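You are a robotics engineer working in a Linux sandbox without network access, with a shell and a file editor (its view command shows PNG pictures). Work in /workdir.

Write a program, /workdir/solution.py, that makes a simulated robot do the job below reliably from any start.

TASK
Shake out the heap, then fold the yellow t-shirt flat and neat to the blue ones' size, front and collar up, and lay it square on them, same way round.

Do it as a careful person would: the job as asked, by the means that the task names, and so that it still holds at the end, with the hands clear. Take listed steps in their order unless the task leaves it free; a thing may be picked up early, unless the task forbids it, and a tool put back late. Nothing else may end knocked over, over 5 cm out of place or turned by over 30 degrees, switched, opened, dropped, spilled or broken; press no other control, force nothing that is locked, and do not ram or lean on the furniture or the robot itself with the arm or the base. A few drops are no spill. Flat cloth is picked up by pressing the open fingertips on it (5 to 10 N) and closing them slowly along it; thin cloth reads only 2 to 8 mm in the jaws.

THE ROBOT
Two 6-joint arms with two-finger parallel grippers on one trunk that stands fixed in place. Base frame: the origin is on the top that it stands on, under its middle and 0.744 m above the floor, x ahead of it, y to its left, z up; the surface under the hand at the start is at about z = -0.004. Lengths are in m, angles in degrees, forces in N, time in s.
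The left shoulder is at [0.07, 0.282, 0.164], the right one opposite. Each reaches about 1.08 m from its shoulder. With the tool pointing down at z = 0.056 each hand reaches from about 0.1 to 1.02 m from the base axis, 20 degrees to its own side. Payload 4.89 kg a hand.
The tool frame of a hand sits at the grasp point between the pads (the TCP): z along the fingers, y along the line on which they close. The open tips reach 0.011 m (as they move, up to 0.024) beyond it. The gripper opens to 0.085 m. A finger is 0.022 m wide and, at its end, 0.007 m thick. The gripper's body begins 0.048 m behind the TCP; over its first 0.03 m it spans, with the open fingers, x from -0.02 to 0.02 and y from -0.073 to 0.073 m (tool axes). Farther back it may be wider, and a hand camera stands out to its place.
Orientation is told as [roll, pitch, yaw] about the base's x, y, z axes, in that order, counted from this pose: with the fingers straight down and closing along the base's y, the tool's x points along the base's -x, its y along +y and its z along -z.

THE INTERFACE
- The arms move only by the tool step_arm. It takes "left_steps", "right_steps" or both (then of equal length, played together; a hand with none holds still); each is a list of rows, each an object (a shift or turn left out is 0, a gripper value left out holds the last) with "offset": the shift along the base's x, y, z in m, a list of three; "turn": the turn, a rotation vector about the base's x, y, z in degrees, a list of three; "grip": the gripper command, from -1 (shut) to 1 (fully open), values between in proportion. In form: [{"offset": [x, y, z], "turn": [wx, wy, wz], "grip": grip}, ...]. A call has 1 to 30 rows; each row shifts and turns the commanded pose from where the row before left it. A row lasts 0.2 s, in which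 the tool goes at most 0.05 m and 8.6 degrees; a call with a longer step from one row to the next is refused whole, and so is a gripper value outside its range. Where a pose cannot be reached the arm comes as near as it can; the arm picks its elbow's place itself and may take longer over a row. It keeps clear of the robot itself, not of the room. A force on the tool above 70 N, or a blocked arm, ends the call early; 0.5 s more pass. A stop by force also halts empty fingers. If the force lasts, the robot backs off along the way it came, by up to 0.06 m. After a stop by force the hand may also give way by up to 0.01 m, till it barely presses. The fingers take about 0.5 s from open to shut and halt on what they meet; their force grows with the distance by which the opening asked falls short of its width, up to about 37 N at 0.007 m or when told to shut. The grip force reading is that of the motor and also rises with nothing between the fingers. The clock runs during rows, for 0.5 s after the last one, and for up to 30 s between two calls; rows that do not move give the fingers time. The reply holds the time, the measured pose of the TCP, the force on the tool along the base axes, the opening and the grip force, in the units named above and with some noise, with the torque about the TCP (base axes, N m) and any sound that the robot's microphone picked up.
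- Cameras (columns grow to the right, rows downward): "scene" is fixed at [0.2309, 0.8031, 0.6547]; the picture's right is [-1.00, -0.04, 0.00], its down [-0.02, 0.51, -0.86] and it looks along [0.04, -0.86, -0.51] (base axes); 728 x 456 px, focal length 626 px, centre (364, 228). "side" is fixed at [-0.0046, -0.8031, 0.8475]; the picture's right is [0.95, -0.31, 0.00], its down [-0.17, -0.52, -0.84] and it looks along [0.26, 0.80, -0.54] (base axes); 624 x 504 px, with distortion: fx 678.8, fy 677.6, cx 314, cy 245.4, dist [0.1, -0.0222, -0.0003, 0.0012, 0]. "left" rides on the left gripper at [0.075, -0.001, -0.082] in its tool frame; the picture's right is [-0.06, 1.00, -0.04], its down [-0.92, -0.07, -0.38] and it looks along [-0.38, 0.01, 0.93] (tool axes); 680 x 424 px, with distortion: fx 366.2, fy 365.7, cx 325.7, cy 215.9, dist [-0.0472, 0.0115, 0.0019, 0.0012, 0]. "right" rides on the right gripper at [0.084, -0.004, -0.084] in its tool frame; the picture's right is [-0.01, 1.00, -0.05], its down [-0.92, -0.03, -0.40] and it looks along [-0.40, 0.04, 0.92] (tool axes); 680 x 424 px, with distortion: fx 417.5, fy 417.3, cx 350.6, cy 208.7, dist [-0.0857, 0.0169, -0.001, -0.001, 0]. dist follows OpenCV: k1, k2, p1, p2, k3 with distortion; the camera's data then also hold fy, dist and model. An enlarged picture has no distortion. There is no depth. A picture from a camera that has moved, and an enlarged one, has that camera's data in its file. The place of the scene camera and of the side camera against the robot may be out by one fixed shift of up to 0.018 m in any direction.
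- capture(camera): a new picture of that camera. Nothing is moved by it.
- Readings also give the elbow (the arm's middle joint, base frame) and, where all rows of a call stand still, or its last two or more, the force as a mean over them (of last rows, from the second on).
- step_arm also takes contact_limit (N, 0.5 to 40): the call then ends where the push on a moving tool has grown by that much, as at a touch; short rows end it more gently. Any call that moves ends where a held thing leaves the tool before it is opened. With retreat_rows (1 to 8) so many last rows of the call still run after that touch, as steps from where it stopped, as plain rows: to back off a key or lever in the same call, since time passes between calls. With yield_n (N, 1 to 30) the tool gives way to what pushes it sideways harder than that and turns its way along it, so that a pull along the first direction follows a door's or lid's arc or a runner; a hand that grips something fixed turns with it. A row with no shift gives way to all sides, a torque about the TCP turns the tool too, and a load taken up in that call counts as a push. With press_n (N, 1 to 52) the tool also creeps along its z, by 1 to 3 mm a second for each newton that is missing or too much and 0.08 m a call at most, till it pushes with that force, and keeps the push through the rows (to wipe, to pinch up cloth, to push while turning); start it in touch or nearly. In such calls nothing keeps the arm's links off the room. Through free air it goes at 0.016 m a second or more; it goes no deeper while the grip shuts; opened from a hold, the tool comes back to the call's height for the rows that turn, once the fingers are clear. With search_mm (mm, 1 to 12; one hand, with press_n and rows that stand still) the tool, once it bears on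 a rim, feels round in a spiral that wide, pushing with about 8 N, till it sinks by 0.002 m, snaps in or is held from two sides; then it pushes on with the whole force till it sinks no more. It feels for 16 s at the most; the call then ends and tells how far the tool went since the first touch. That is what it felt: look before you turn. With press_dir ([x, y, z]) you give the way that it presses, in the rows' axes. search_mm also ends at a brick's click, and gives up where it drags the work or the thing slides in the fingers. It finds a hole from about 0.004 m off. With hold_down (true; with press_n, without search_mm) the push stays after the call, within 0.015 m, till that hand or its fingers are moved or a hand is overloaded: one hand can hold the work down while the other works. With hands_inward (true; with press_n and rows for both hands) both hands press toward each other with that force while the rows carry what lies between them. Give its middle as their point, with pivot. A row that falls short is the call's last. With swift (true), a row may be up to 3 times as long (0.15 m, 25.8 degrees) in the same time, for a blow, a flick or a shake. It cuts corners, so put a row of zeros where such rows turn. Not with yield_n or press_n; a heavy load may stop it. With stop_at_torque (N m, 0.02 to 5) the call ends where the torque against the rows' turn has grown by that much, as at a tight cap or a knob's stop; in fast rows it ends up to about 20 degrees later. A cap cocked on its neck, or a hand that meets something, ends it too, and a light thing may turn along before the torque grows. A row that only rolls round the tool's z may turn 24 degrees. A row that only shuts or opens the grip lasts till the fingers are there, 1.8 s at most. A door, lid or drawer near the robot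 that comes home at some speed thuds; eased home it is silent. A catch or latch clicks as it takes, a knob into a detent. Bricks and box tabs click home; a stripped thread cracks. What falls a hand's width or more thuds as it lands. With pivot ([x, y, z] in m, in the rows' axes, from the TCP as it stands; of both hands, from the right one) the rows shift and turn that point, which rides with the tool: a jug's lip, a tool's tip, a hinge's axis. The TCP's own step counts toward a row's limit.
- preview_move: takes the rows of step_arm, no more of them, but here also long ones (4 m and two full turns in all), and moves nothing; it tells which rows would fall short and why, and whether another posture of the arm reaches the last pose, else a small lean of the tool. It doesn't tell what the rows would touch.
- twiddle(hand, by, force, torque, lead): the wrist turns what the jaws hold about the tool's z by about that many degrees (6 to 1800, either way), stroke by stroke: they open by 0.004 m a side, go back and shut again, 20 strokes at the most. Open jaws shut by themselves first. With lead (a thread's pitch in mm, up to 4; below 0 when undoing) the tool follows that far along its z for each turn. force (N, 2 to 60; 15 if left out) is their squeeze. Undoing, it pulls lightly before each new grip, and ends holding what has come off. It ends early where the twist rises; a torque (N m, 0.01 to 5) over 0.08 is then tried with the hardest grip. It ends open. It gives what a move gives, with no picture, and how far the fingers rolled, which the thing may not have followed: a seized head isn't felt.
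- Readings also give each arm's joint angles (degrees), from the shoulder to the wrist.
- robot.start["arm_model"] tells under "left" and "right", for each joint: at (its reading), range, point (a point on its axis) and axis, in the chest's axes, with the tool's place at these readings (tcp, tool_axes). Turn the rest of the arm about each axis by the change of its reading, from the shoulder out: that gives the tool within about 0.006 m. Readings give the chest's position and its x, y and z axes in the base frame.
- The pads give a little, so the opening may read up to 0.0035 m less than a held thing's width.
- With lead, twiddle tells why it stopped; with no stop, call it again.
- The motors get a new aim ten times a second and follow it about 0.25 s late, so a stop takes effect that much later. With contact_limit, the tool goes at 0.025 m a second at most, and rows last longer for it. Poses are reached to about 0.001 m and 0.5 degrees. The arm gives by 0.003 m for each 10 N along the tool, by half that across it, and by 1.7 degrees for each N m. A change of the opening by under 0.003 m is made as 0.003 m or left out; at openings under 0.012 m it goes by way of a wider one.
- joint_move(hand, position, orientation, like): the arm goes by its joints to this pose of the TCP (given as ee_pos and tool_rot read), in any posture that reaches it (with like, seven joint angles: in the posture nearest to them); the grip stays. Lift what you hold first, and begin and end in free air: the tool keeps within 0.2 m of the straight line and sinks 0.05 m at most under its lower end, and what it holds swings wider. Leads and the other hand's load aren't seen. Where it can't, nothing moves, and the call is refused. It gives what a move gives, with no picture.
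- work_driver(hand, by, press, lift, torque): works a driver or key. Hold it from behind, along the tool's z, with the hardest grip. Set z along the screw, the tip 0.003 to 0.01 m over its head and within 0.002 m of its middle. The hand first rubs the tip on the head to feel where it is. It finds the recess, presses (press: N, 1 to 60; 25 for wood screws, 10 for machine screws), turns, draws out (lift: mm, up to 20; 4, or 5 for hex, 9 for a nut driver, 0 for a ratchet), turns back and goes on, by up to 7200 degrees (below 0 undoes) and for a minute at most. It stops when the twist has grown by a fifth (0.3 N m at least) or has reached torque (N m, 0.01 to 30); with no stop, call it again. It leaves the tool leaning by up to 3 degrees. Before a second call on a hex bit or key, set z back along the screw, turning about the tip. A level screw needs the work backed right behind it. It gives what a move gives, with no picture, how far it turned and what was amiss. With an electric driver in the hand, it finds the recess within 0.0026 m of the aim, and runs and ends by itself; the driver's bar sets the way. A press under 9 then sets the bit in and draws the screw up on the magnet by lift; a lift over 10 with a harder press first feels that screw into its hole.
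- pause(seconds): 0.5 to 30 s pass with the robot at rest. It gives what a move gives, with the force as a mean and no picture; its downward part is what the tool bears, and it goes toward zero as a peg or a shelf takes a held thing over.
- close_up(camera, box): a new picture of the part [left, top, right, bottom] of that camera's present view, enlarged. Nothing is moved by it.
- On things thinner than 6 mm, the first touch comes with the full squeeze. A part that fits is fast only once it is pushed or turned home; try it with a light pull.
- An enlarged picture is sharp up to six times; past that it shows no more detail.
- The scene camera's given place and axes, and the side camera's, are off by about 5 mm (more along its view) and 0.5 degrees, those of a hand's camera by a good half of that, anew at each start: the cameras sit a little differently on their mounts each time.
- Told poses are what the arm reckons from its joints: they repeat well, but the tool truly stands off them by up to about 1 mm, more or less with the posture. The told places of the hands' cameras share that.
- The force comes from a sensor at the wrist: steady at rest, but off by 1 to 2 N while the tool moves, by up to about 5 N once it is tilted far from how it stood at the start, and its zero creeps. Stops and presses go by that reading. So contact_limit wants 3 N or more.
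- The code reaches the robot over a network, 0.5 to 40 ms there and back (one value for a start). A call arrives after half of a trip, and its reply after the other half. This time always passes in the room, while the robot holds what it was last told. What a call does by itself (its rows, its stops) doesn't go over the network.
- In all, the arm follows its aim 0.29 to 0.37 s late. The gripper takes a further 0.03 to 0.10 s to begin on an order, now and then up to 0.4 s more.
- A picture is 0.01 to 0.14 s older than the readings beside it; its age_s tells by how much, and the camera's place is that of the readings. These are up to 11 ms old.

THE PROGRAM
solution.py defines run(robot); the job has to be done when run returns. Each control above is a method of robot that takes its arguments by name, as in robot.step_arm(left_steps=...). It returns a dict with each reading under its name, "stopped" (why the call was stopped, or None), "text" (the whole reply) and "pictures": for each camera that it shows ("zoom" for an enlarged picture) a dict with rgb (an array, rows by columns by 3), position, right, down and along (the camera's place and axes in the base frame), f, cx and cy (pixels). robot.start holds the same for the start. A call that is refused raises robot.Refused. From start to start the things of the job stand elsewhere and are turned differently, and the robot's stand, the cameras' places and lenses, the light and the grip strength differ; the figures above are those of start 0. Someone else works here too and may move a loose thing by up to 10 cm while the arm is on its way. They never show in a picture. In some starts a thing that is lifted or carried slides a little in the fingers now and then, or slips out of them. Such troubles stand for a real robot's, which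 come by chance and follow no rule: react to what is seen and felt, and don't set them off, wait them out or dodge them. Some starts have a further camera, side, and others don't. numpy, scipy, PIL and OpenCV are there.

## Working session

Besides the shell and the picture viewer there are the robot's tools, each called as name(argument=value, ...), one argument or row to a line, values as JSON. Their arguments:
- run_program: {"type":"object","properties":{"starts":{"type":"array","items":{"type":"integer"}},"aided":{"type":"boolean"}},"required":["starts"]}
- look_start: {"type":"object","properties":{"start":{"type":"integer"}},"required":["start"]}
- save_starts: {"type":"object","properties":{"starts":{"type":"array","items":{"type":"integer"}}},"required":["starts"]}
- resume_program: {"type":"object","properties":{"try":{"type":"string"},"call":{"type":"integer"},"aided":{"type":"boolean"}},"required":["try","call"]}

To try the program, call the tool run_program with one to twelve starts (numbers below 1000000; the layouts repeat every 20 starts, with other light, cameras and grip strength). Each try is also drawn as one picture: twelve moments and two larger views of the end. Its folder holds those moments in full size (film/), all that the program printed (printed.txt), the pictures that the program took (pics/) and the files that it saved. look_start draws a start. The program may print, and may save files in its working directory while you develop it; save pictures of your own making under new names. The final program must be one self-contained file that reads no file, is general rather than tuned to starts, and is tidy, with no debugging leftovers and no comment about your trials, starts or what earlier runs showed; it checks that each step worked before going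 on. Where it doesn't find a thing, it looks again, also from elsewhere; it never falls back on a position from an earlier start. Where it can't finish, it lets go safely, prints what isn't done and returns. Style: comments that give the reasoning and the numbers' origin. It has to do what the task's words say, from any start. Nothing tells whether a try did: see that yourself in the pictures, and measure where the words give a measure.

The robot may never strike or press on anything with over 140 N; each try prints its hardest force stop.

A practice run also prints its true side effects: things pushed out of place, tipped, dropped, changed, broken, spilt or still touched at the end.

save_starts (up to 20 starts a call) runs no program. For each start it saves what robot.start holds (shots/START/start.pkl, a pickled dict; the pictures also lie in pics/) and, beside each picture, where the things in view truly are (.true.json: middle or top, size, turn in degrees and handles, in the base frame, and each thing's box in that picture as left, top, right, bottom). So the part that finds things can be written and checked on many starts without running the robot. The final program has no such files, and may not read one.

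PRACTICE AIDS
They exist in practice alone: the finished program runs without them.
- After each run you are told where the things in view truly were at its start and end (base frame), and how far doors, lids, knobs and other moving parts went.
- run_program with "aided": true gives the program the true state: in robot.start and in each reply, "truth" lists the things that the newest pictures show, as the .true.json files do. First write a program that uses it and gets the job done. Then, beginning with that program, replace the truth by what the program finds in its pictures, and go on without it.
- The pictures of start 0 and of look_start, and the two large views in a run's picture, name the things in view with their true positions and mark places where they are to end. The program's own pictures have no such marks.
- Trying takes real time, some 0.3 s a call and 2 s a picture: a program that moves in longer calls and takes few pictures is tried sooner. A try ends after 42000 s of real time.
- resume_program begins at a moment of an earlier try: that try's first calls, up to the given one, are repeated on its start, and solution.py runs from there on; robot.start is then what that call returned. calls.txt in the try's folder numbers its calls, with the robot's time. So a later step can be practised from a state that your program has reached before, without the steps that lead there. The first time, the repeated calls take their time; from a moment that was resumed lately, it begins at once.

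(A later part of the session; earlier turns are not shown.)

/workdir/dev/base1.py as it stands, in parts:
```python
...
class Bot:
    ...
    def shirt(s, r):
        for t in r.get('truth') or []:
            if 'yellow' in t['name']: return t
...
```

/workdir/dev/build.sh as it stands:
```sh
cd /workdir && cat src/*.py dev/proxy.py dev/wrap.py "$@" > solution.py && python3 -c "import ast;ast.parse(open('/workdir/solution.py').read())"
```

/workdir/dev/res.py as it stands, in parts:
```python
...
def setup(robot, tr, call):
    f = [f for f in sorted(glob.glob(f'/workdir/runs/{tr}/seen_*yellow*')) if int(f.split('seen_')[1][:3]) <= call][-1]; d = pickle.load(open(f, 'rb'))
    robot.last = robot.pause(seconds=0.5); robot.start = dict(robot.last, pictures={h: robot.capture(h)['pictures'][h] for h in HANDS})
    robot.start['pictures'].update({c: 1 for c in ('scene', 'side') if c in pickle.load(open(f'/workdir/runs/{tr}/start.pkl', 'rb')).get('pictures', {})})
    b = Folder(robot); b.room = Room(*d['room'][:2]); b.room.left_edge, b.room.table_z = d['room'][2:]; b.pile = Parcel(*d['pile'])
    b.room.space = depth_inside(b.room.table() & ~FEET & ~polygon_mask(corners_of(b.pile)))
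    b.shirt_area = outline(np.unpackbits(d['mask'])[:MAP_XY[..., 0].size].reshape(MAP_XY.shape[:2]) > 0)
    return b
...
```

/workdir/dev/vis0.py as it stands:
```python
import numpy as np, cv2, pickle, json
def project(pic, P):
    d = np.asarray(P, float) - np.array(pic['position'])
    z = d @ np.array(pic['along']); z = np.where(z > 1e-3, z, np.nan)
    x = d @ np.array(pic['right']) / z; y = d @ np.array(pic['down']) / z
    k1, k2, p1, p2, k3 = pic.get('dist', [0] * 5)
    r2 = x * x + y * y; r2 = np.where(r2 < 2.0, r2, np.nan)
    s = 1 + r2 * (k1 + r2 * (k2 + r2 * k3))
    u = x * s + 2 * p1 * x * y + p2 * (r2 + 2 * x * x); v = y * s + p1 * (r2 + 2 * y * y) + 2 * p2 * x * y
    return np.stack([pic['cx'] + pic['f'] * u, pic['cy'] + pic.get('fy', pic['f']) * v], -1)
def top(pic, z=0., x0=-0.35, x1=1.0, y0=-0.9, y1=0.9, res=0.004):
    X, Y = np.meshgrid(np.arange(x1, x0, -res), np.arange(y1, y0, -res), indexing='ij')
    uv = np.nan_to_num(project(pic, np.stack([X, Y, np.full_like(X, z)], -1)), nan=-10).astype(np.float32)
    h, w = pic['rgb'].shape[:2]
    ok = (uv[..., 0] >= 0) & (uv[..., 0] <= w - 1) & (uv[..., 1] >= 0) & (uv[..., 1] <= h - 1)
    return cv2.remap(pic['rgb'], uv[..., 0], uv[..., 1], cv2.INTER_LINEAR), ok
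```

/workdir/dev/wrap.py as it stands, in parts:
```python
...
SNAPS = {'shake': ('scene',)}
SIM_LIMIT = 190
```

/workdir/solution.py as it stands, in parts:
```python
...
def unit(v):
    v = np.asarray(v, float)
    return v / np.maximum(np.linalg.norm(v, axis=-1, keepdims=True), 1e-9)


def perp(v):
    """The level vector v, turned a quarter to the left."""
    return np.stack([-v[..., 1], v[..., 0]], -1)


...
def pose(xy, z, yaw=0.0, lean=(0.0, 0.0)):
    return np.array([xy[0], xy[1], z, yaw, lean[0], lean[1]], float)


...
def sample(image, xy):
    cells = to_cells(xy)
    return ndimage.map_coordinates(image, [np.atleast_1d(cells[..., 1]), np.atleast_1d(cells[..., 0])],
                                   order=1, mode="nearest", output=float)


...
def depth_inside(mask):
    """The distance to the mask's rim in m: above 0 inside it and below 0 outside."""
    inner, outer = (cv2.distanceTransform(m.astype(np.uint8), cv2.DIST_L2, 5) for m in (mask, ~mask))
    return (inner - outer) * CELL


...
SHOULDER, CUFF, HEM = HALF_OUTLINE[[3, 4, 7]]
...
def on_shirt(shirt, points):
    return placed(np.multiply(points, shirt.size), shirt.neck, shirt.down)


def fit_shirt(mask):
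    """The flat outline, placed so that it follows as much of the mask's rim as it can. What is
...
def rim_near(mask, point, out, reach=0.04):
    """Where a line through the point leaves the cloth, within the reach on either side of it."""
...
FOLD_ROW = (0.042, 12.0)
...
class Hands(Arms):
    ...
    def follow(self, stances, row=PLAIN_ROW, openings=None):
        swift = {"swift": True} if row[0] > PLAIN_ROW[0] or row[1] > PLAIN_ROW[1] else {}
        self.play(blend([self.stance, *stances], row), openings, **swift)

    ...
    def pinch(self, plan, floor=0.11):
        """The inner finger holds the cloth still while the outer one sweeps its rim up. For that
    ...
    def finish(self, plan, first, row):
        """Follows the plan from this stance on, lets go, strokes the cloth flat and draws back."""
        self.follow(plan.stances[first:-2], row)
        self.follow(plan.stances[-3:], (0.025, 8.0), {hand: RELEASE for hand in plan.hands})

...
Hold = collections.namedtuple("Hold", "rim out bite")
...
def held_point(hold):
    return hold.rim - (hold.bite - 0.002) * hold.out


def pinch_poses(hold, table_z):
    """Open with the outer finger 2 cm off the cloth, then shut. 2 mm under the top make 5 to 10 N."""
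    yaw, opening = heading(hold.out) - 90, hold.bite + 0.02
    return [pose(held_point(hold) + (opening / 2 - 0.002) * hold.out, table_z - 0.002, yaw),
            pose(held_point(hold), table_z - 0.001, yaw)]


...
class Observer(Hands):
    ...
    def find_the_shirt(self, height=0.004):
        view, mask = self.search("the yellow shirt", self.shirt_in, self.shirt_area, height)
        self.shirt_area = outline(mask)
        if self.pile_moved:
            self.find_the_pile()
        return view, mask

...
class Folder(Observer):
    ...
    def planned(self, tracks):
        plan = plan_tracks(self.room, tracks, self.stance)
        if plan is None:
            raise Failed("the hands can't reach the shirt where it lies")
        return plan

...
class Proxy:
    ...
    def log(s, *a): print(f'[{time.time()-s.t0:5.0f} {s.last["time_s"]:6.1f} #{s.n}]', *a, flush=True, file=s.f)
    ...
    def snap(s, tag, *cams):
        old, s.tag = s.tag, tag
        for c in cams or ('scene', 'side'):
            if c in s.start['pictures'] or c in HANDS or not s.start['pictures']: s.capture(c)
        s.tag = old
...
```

View /workdir/my/m.png

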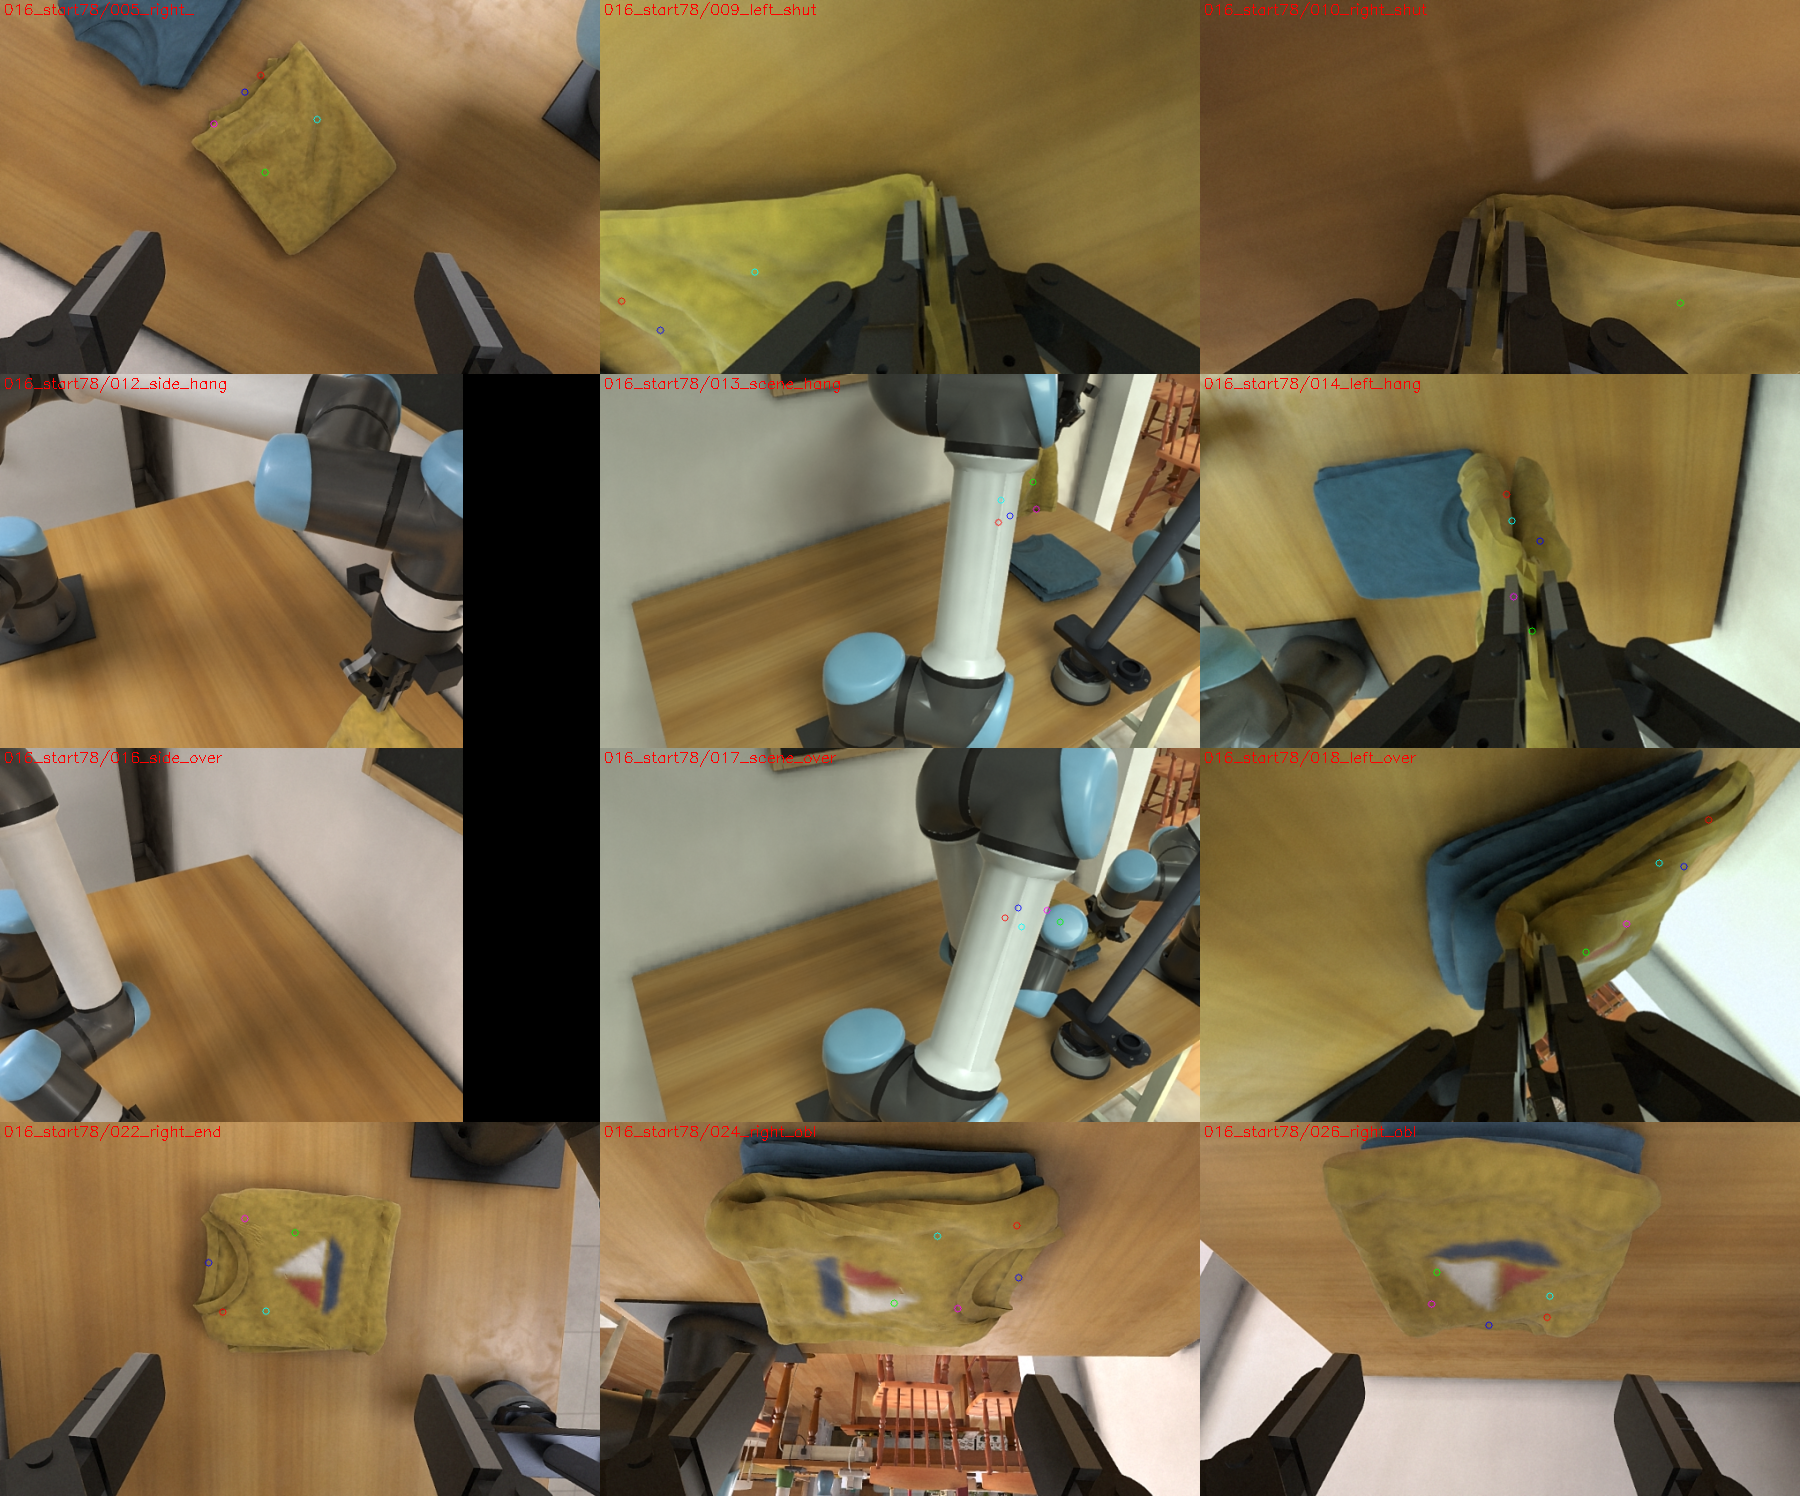

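View /workdir/runs/016_start78/film.png

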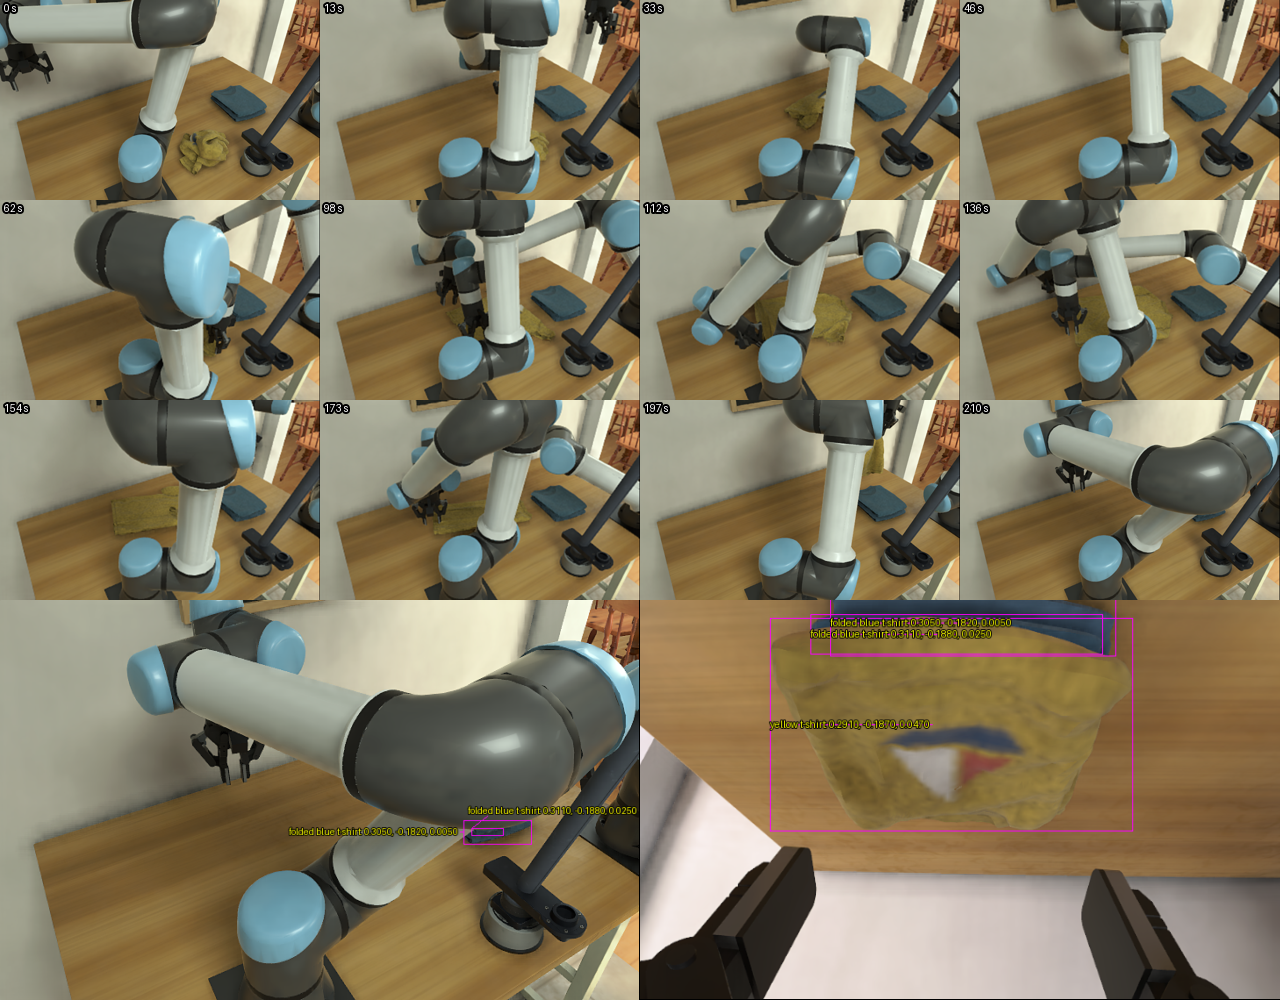

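```bash
cd /workdir && python3 -c "
import pickle,json
d=pickle.load(open('runs/016_start78/cap_022_right_end.pkl','rb'))
for t in d['truth']: print(t)
"; ls runs/016_start78 runs/016_start78/film; cat dev/lib.py; cat dev/t16.py dev/t17.py
```

```text
{'name': 'yellow t-shirt', 'centre': [0.291, -0.187, 0.047], 'corners': [[0.403, -0.273, 0.044], [0.409, -0.102, 0.04], [0.204, -0.097, 0.054], [0.19, -0.272, 0.061]], 'top_z': 0.072, 'own_corners': [[0.393, -0.132, 0.037], [0.37, -0.249, 0.038], [0.308, -0.235, 0.043], [0.338, -0.137, 0.044]], 'lies_open': 0.29, 'neck': [0.413, -0.193, 0.038]}
{'name': 'folded blue t-shirt', 'centre': [0.311, -0.188, 0.025], 'corners': [[0.397, -0.285, 0.031], [0.403, -0.099, 0.032], [0.199, -0.116, 0.027], [0.195, -0.256, 0.016]], 'top_z': 0.036}
{'name': 'folded blue t-shirt', 'centre': [0.305, -0.182, 0.005], 'corners': [[0.386, -0.282, 0.012], [0.424, -0.126, 0.011], [0.197, -0.106, 0.009], [0.186, -0.245, 0.008]], 'top_z': 0.015}
runs/016_start78:
calls.txt
cap_002_left_.pkl
cap_003_right_.pkl
cap_005_right_.pkl
cap_009_left_shut.pkl
cap_010_right_shut.pkl
cap_012_side_hang.pkl
cap_013_scene_hang.pkl
cap_014_left_hang.pkl
cap_016_side_over.pkl
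cap_017_scene_over.pkl
cap_018_left_over.pkl
cap_022_right_end.pkl
cap_024_right_obl.pkl
cap_026_right_obl.pkl
film
film.png
log.txt
pics
printed.txt
seen_005_yellow_.pkl
solution.py
start.pkl

runs/016_start78/film:
00_0s.png
01_13s.png
02_33s.png
03_46s.png
04_62s.png
05_98s.png
06_112s.png
07_136s.png
08_154s.png
09_173s.png
10_197s.png
11_210s.png
import glob, pickle, json, sys, time, os
for _f in sorted(glob.glob('/workdir/src/*.py')):
    exec(compile(open(_f).read(), _f, 'exec'))
sys.path.insert(0,'/workdir/dev')
from caps import grid
np.set_printoptions(precision=3, suppress=True, linewidth=200)
def pose_from(p, rpy):
    R = Rotation.from_euler('xyz', rpy, degrees=True); z = R.apply(UP)
    lean = unit(z[:2]) * math.degrees(math.acos(min(1, z[2])))
    rest = Rotation.from_rotvec([-lean[1], lean[0], 0], degrees=True).inv() * R
    return pose(p, p[2], rest.as_rotvec(degrees=True)[2], lean)
def poses_of(r): return {h: pose_from(r[h+'_ee_pos'], r[h+'_tool_rot']) for h in HANDS}
WALLS=[(-10,.709),(14,.621),(7.5,.741),(14.5,.669),(11,.629),(-2.5,.739),(-5.5,.703),(4,.729),(32,.563),(4.5,.703),(-2,.725),(9,.737),(8,.707),(-4.5,.739),(0,.663),(-8,.715),(-12.5,.663),(-10,.721),(3,.711),(-5,.651)]
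import re
def start_of(f): return int(re.search(r'start(\d+)',f)[1])
def load_view(f, z=0.0):
    d=pickle.load(open(f,'rb')); hand='left' if '_left_' in f else 'right'
    return View(d['pic'],hand,poses_of(d['last']),z), d
def crop(im, box=(0.05,0.75,-0.2,0.6)):
    (c0,r0),(c1,r1)=np.round(to_cells([[box[0],box[2]],[box[1],box[3]]])).astype(int); return im[r0:r1,c0:c1]
def gray(a,lo,hi): return np.repeat((np.clip((a-lo)/(hi-lo),0,1)*255).astype(np.uint8)[...,None],3,-1)
def table_of(f,v):
    a,dist=WALLS[start_of(f)%20]; n=direction(a)
    t=(MAP_XY@n<dist-0.012)&(MAP_XY[...,0]>-0.06)&(MAP_XY[...,1]>-0.55)&(np.linalg.norm(MAP_XY,axis=-1)>0.07)
    for h in HANDS: t&=np.abs(MAP_XY-BASE[h][:2]).max(-1)>0.108
    e=find_table_edge([v],[a+90])
    if e[2]>0.05: t&=MAP_XY@e[0]<e[1]-0.012
    return t&v.seen,perp(n)
def shirt_of(f,z=0.0):
    v,d=load_view(f,z); t,g=table_of(f,v); p=find_blue(v,t); p=grow(largest_part(p),0) if grow(p,-12).any() else p&False
    return v,d,find_shirt(v,t&~grow(p,3),g),p
def sub(path, old, new, count=1):
    s=open(path).read(); assert old in s, (path, old); open(path,'w').write(s.replace(old,new,count))
exec(open('/workdir/dev/lib.py').read())
L=pickle.load(open('dev/layouts.pkl','rb'))
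st=np.array([[0.4,0.3,0.3,0,0,0],[0.4,-0.2,0.3,0,0,0.]])
def room_of(k):
    a,dist,le,P=L[k]; P=Parcel(*P); room=Room(direction(a),dist); room.left_edge=le; room.space=depth_inside(room.table()&~polygon_mask(corners_of(P))); return room,P
for k in [int(a) for a in sys.argv[1:]]:
    room,P=room_of(k); C=[]; t=time.time()
    for c in MAP_XY[::20,::20][room.space[::20,::20]>0.08].astype(float):
        for th in range(0,360,15):
            al=direction(th); o=c-0.21*al; C.append((-sample(room.space,placed(RIM,o,al)).min(),tuple(c),th))
    R=[]
    for g,c,th in sorted(C)[:120]:
        al=direction(th); o=np.array(c)-0.21*al
        shirt=Shirt(o,al,1,None,None); strip,parcel=(Parcel(o+s/2*al,-al,s,P.width) for s in (0.42,0.21))
        def cost(tr):
            p=plan_tracks(room,tr,st); return round(p.cost) if p else 99
        s=[side_fold_tracks(shirt,sd,P.width,0) for sd in (1,-1)]
        r=[cost(half_fold_tracks(strip,0)),cost(stacking_tracks(parcel,P,0))]
        for x in s:
            a=cost(x); r.append(a if a<99 else min(99,30+cost(x[:1])+cost(x[1:])))
        R.append((sum(r),round(-g,3),np.round(c,2).tolist(),th,r))
    print(k,round(time.time()-t),'feasible counts',[(np.array([x[4] for x in R])[:,i]<99).sum().item() for i in range(4)])
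    for x in sorted(R)[:7]: print('   ',*x)
exec(open('/workdir/dev/lib.py').read())
import cProfile, pstats
L=pickle.load(open('dev/layouts.pkl','rb'))
st=np.array([[0.4,0.3,0.3,0,0,0],[0.4,-0.2,0.3,0,0,0.]])
def room_of(k):
    a,dist,le,P=L[k]; P=Parcel(*P); room=Room(direction(a),dist); room.left_edge=le; room.space=depth_inside(room.table()&~polygon_mask(corners_of(P))); return room,P
room,P=room_of(int(sys.argv[1]))
cProfile.run('R=folding_places(room,st,P)','/tmp/p'); pstats.Stats('/tmp/p').sort_stats('cumtime').print_stats(22)
print([(round(float(p.cost)),round(heading(p.along))) for p in R[:30]])
```

```bash
cd /workdir && for s in 78 64 68 60; do ls runs/014_start$s/seen_*yellow* | tail -n 5; done > /tmp/l; python3 dev/seen.py 5 0.3 1.25 $(cat /tmp/l)
```

```text
(no output)
```

View /workdir/my/m.png

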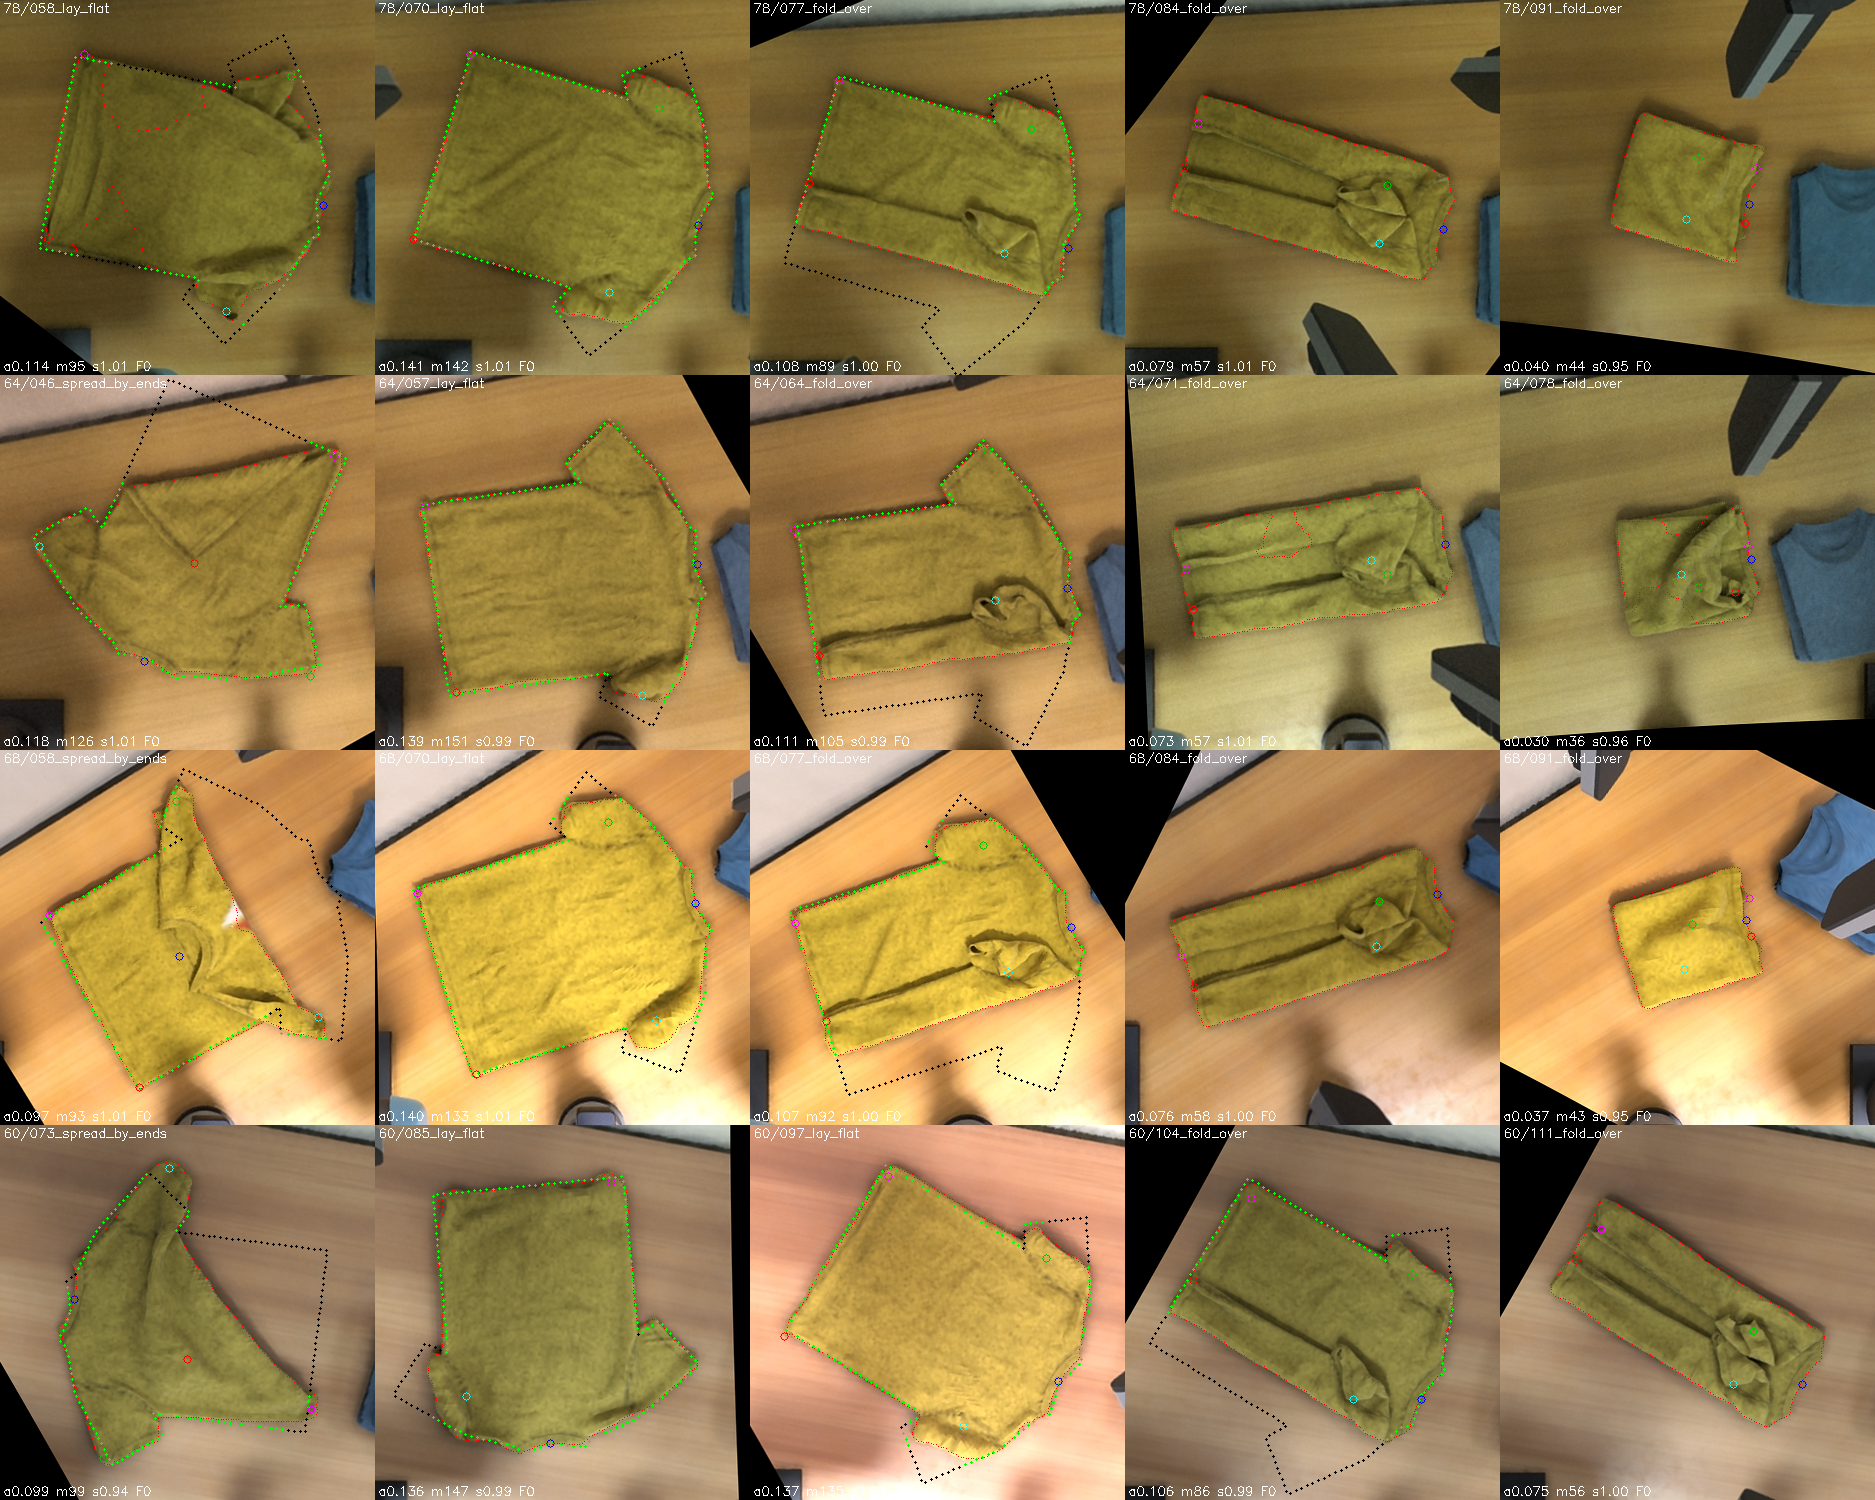

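```bash
cd /workdir && cat > dev/e12.py <<'E'
def sleeve_hold(shirt, side, mask, back=0.022, bite=0.022):
    a, c = on_shirt(shirt, np.array([SHOULDER, CUFF]) * [1, side]); r = unit(c - a); out = side * perp(r)
    if out @ shirt.down > 0: out = -out
    ts = np.arange(0, 0.14, 0.002); d = sample(depth_inside(mask), a + ts[:, None] * r)
    end = ts[np.argmax(d < -0.008)]
    return Hold(rim_near(mask, a + (end - 0.008 - back) * r, out), out, bite), r, end
def untuck_track(hold, r, tz, way):
    track = pinch_poses(hold, tz); p = held_point(hold)
    for dr, do, z, lr, lo in way: track.append(pose(p + dr * r + do * hold.out, tz + z, track[0][3], lr * r + lo * hold.out))
    return np.array(track)
WAYS = {1: [(-0.025, -0.03, 0.08, -30, 0), (-0.015, -0.02, 0.06, -50, 15), (0, 0, 0.008, -50, 25), (0, 0.002, 0.006, 0, 35), (0, 0.018, 0.008, 0, 35)],
        -1: [(-0.025, -0.03, 0.08, -20, 0), (-0.07, -0.03, 0.02, -30, 15), (0, 0, 0.008, -30, 25), (0, 0.002, 0.006, 0, 35), (0, 0.018, 0.008, 0, 35)]}
def dev_run(robot):
    b = setup(robot, '014_start78', 70)
    v, mask = b.find_the_shirt(); shirt = fit_shirt(mask)
    for side in (1, -1):
        hold, r, end = sleeve_hold(shirt, side, mask); robot.log(side, hold, end)
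        plan = b.planned([untuck_track(hold, r, b.room.table_z, WAYS[side])]); h = plan.hands[0]
        b.pinch(plan); robot.snap('shut', h)
        for i in range(3, len(plan.stances) - 3):
            b.follow(plan.stances[i:i + 1], FOLD_ROW); robot.snap(f'w{i}', h)
        b.finish(plan, -3, FOLD_ROW); robot.tag = 'after'
        v, mask = b.find_the_shirt()
E
sh dev/build.sh dev/res.py dev/e12.py; sed -i 's/^SIM_LIMIT = 190/SIM_LIMIT = 420/' dev/wrap.py solution.py
```

```text
(no output)
```

resume_program(
  try="014_start78",
  call=70,
  aided=true,
)

```text
start 78: the program ran to its end; ended at 174 s after 33 calls; force stops 0; side effects: none; picture: runs/017_start78/film.png
truly, at the start (base frame, m): yellow t-shirt middle [0.141, 0.123, 0.026], its own corners (two of the hem, then the upper outer ends) [[0.107, 0.122, 0.004], [0.129, 0.107, -0.003], [0.168, 0.022, -0.003], [0.147, 0.226, -0.003]], the middle of its top edge [0.188, 0.125, -0.003], 21% lying open; folded blue t-shirt middle [0.311, -0.188, 0.026]; folded blue t-shirt middle [0.305, -0.182, 0.005]
truly, at the end (base frame, m): yellow t-shirt middle [0.394, 0.142, 0.001], its own corners (two of the hem, then the upper outer ends) [[0.328, 0.407, 0.014], [0.616, 0.288, 0.004], [0.487, 0.024, -0.003], [0.173, 0.093, -0.003]], the middle of its top edge [0.344, -0.046, -0.003], 86% lying open; folded blue t-shirt middle [0.311, -0.188, 0.026]; folded blue t-shirt middle [0.305, -0.182, 0.005]
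```

```bash
cd /workdir; R=$(ls -d runs/* | tail -n 1); cut -c1-200 $R/log.txt | grep -v ' cap '; python3 dev/caps.py 5 390 $(ls $R/cap_* | tail -n 10)
```

```text
[    3  141.2 #4]   1r swift=True l:[0.3824,0.1998,0.6916] F[-0.1,1.1,-0.7] o85.2 r:[0.1964,-0.0437,0.2498] F[0.5,0.9,-0.6] o21.6
[    4  141.2 #5] 1 Hold(rim=array([0.20169846, 0.05534474]), out=array([-0.78289347, -0.62215578]), bite=0.022) 0.066
[    4  141.2 #5] == planned [0.717, ['left'], '<(9, 2, 6)>'] cpu 0.0
[    6  145.0 #6]   12r swift=True l:[0.203,0.0554,0.0695] F[-0.4,-1.0,0.5] o41.6 r:[0.3204,-0.2702,0.4001] F[0.2,1.2,-0.6] o21.6
[   12  146.3 #7]   3r l:[0.2028,0.0549,0.0204] F[-1.1,-0.4,3.8] o41.6 r:[0.3204,-0.2702,0.4001] F[0.4,1.6,-0.6] o21.6
[   28  148.1 #8]   5r l:[0.2177,0.0667,0.0244] F[-0.2,-1.2,0.3] o2.8 r:[0.3204,-0.2702,0.4001] F[0.3,1.5,-0.6] o21.6
[   43  149.8 #10]   4r swift=True l:[0.2649,0.0556,0.1038] F[-0.1,-1.7,0.4] o2.8 r:[0.3204,-0.2702,0.4] F[0.2,1.2,-0.7] o21.6
[   52  151.0 #12]   2r swift=True l:[0.248,0.0512,0.0833] F[1.3,-1.5,2.1] o2.8 r:[0.3204,-0.2702,0.4] F[0.0,1.2,-0.4] o21.6
[   61  152.1 #14]   2r swift=True l:[0.2234,0.047,0.0281] F[1.3,-2.6,3.2] o2.8 r:[0.3204,-0.2703,0.4001] F[0.0,1.2,-0.4] o21.6
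[   76  153.9 #16]   5r swift=True l:[0.2094,0.0544,0.0302] F[0.2,-0.5,1.5] o2.8 r:[0.3204,-0.2701,0.4001] F[-0.3,1.3,-0.6] o21.6
[   85  155.6 #17]   4r l:[0.189,0.0301,0.0823] F[-0.2,-0.4,1.1] o21.6 r:[0.3204,-0.2702,0.4] F[-0.3,1.5,-0.1] o21.6
[   87  158.0 #18]   8r swift=True l:[0.381,0.1523,0.6124] F[-0.4,0.9,0.6] o85.2 r:[0.3205,-0.2702,0.4001] F[0.0,1.2,-0.3] o21.6
[   88  158.0 #19] -1 Hold(rim=array([ 0.45886683, -0.04868127]), out=array([ 0.3005523 , -0.95376533]), bite=0.022) 0.0
[   88  158.0 #19] == planned [0.072, ['left'], '<(9, 2, 6)>'] cpu 0.0
[   90  160.8 #20]   8r swift=True l:[0.4583,-0.0481,0.0695] F[0.4,0.3,0.6] o42.0 r:[0.3205,-0.2703,0.4] F[0.0,1.6,-0.4] o21.6
[   94  162.2 #21]   3r l:[0.4588,-0.0485,0.0209] F[-0.3,-0.8,5.7] o42.4 r:[0.3204,-0.2702,0.4001] F[0.0,1.5,-0.7] o21.6
[  108  163.9 #22]   5r l:[0.4528,-0.0302,0.0242] F[0.1,-1.3,0.4] o2.8 r:[0.3204,-0.2701,0.4001] F[-0.3,1.5,-0.8] o21.6
[  118  165.3 #24]   3r swift=True l:[0.4121,-0.0116,0.1033] F[-0.5,1.0,0.7] o2.8 r:[0.3204,-0.2701,0.4] F[0.1,1.5,-0.4] o21.6
[  126  166.4 #26]   2r swift=True l:[0.3667,-0.0312,0.0445] F[0.1,1.3,1.7] o2.8 r:[0.3204,-0.2702,0.4001] F[-0.5,1.6,-0.7] o21.6
[  137  167.6 #28]   2r swift=True l:[0.4461,-0.0423,0.0319] F[-0.3,0.2,1.5] o2.8 r:[0.3205,-0.2702,0.4001] F[0.2,1.8,-0.7] o21.6
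[  149  168.9 #30]   3r swift=True l:[0.4573,-0.0446,0.0274] F[0.3,-1.9,1.5] o2.8 r:[0.3205,-0.2702,0.4001] F[-0.3,1.5,-0.3] o21.6
[  158  170.7 #31]   4r l:[0.467,-0.0758,0.0806] F[0.4,-1.3,1.4] o21.6 r:[0.3204,-0.2702,0.4] F[-0.3,1.5,-0.4] o21.6
[  160  174.0 #32]   8r swift=True l:[0.367,0.1566,0.6116] F[-0.7,1.7,0.5] o84.8 r:[0.3204,-0.2702,0.4001] F[-0.1,1.4,-0.4] o21.6
[  161  174.0 #33] END
```

View /workdir/my/m.png

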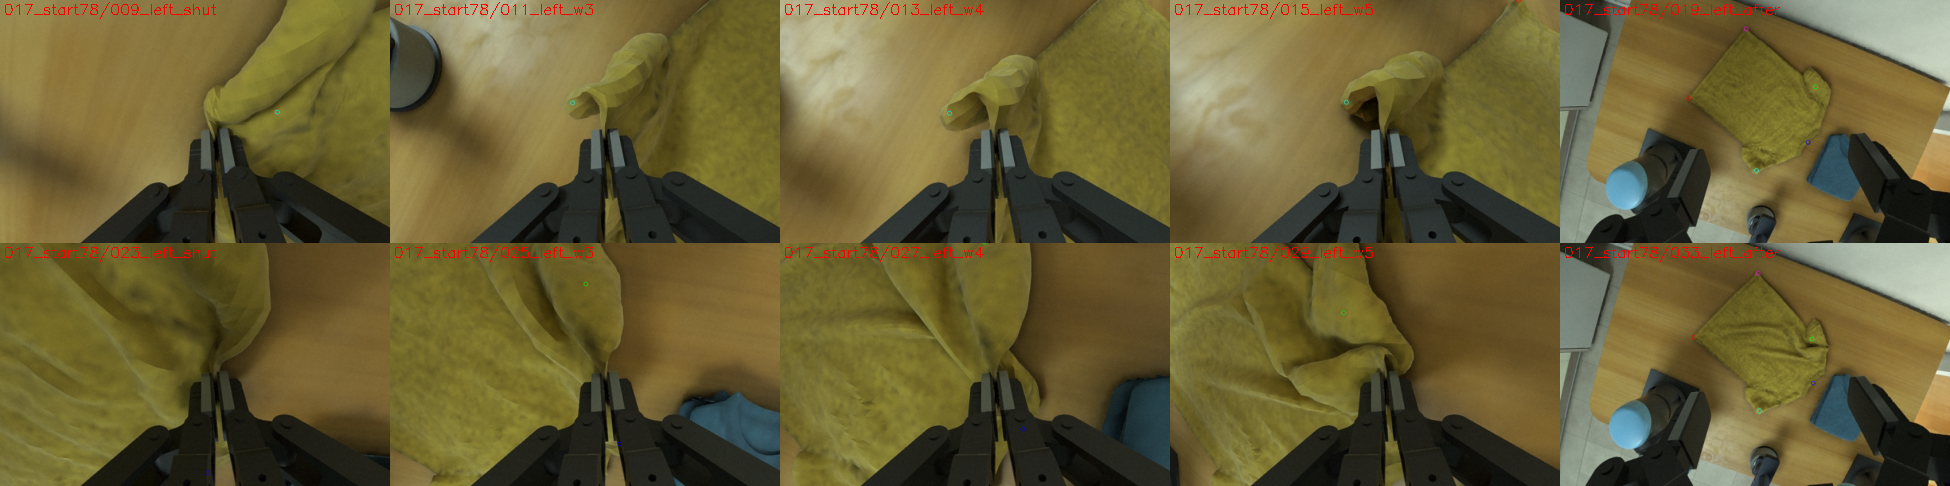

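```bash
cd /workdir && python3 dev/seen.py 3 0.3 2 runs/017_start78/seen_*yellow*
```

```text
(no output)
```

View /workdir/my/m.png

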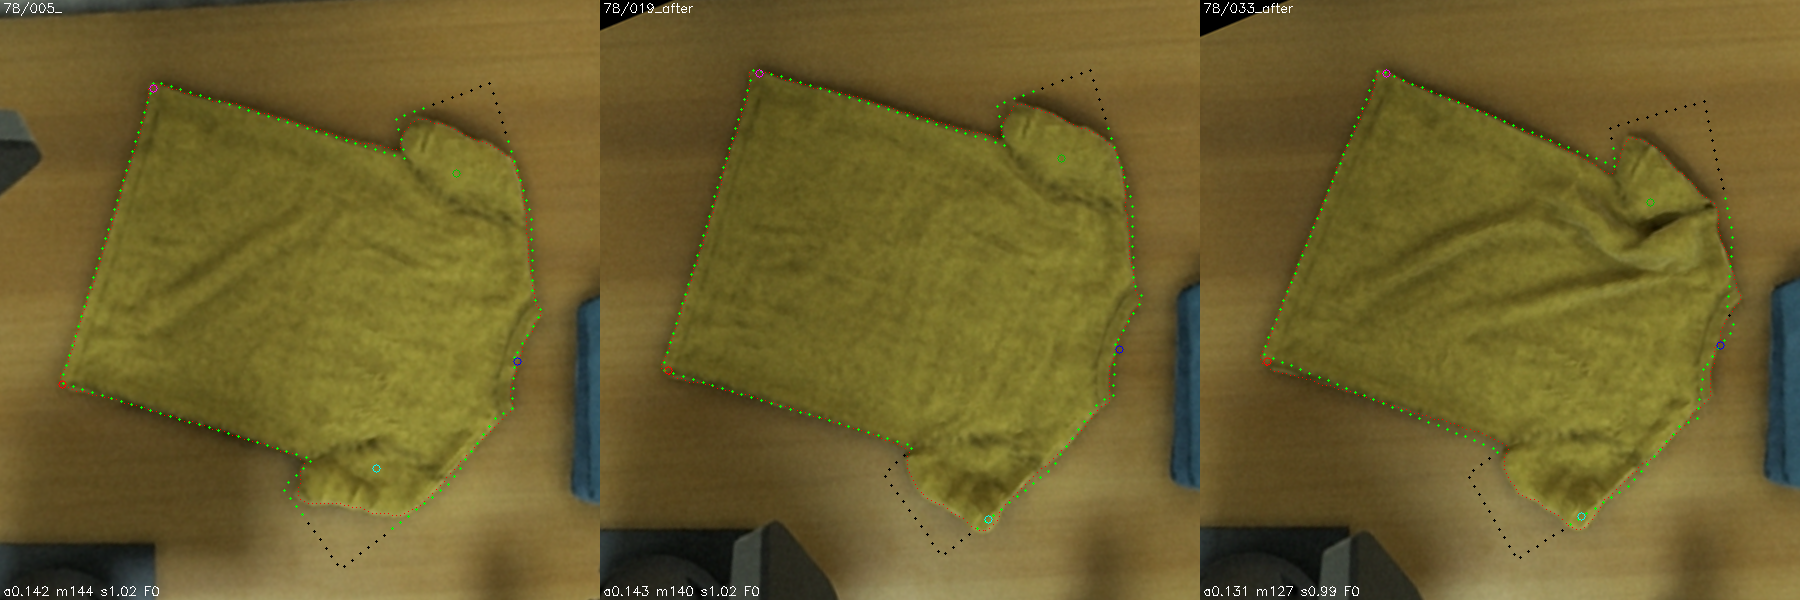

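```bash
cd /workdir && for s in 78 64 68 60; do echo $s; grep ' cap ' runs/014_start$s/log.txt | tail -n 5 | awk '{print $2,$3,$4,$6,$7,$(NF-1),$NF}'; done; echo 45; grep ' cap ' runs/009_start45/log.txt | tail -n 22 | awk '{print $2,$3,$4,$5,$6,$7,$(NF-1),$NF}'; ls runs/009_start45/cap_* | tail -n 16; python3 dev/caps.py 4 480 $(ls runs/009_start45/cap_* | grep -v 'side\|scene' | tail -n 8)
```

```text
78
938 153.6 #77] left fold_over 0.71 0.03
1045 168.6 #84] left fold_over 0.53 0.03
1144 183.9 #91] left fold_over 0.27 0.03
1147 185.8 #93] right stack 0.27 0.03
1333 202.6 #101] right stack 0.28 0.076
64
639 117.8 #57] left lay_flat 0.91 0.02
714 131.4 #64] left fold_over 0.73 0.026
794 144.1 #71] right fold_over 0.52 0.024
906 160.1 #78] right fold_over 0.27 0.047
908 162.3 #80] right stack 0.27 0.047
68
826 142.4 #66] scene shake 0.12 0.468
880 152.0 #70] right lay_flat 0.93 0.022
984 168.1 #77] right fold_over 0.71 0.021
1076 180.5 #84] left fold_over 0.51 0.037
1177 195.9 #91] right fold_over 0.26 0.031
60
866 152.6 #85] left lay_flat 0.89 0.027
969 167.7 #93] scene shake 0.14 0.453
1017 175.1 #97] right lay_flat 0.91 0.025
1101 187.6 #104] left fold_over 0.71 0.026
1182 200.7 #111] left fold_over 0.5 0.035
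45
112 113.3 #23] cap right s-1shut 0.68 0.031
155 116.6 #25] cap left s-1over 0.45 0.036
156 116.6 #26] cap right s-1over 0.45 0.036
157 116.6 #27] cap side s-1over 0.45 0.036
180 122.0 #31] cap left s-1done 0.46 0.033
209 129.3 #35] cap left hshut 0.45 0.034
210 129.3 #36] cap right hshut 0.45 0.034
263 133.8 #38] cap left hover 0.23 0.04
264 133.8 #39] cap right hover 0.23 0.04
265 133.8 #40] cap side hover 0.23 0.04
296 139.4 #44] cap left hdone 0.23 0.04
396 148.7 #48] cap left tshut 0.21 0.05
396 148.7 #49] cap right tshut 0.21 0.05
453 153.0 #51] cap side thang 0.1 0.309
454 153.0 #52] cap left thang 0.1 0.309
454 153.0 #53] cap right thang 0.1 0.309
497 155.7 #55] cap side tover 0.16 0.104
498 155.7 #56] cap left tover 0.16 0.104
499 155.7 #57] cap right tover 0.16 0.104
544 160.5 #61] cap right tdone 0.21 0.092
544 160.5 #62] cap side end 0.21 0.092
545 160.5 #63] cap scene end 0.21 0.092
runs/009_start45/cap_036_right_hshut.pkl
runs/009_start45/cap_038_left_hover.pkl
runs/009_start45/cap_039_right_hover.pkl
runs/009_start45/cap_040_side_hover.pkl
runs/009_start45/cap_044_left_hdone.pkl
runs/009_start45/cap_048_left_tshut.pkl
runs/009_start45/cap_049_right_tshut.pkl
runs/009_start45/cap_051_side_thang.pkl
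runs/009_start45/cap_052_left_thang.pkl
runs/009_start45/cap_053_right_thang.pkl
runs/009_start45/cap_055_side_tover.pkl
runs/009_start45/cap_056_left_tover.pkl
runs/009_start45/cap_057_right_tover.pkl
runs/009_start45/cap_061_right_tdone.pkl
runs/009_start45/cap_062_side_end.pkl
runs/009_start45/cap_063_scene_end.pkl
```

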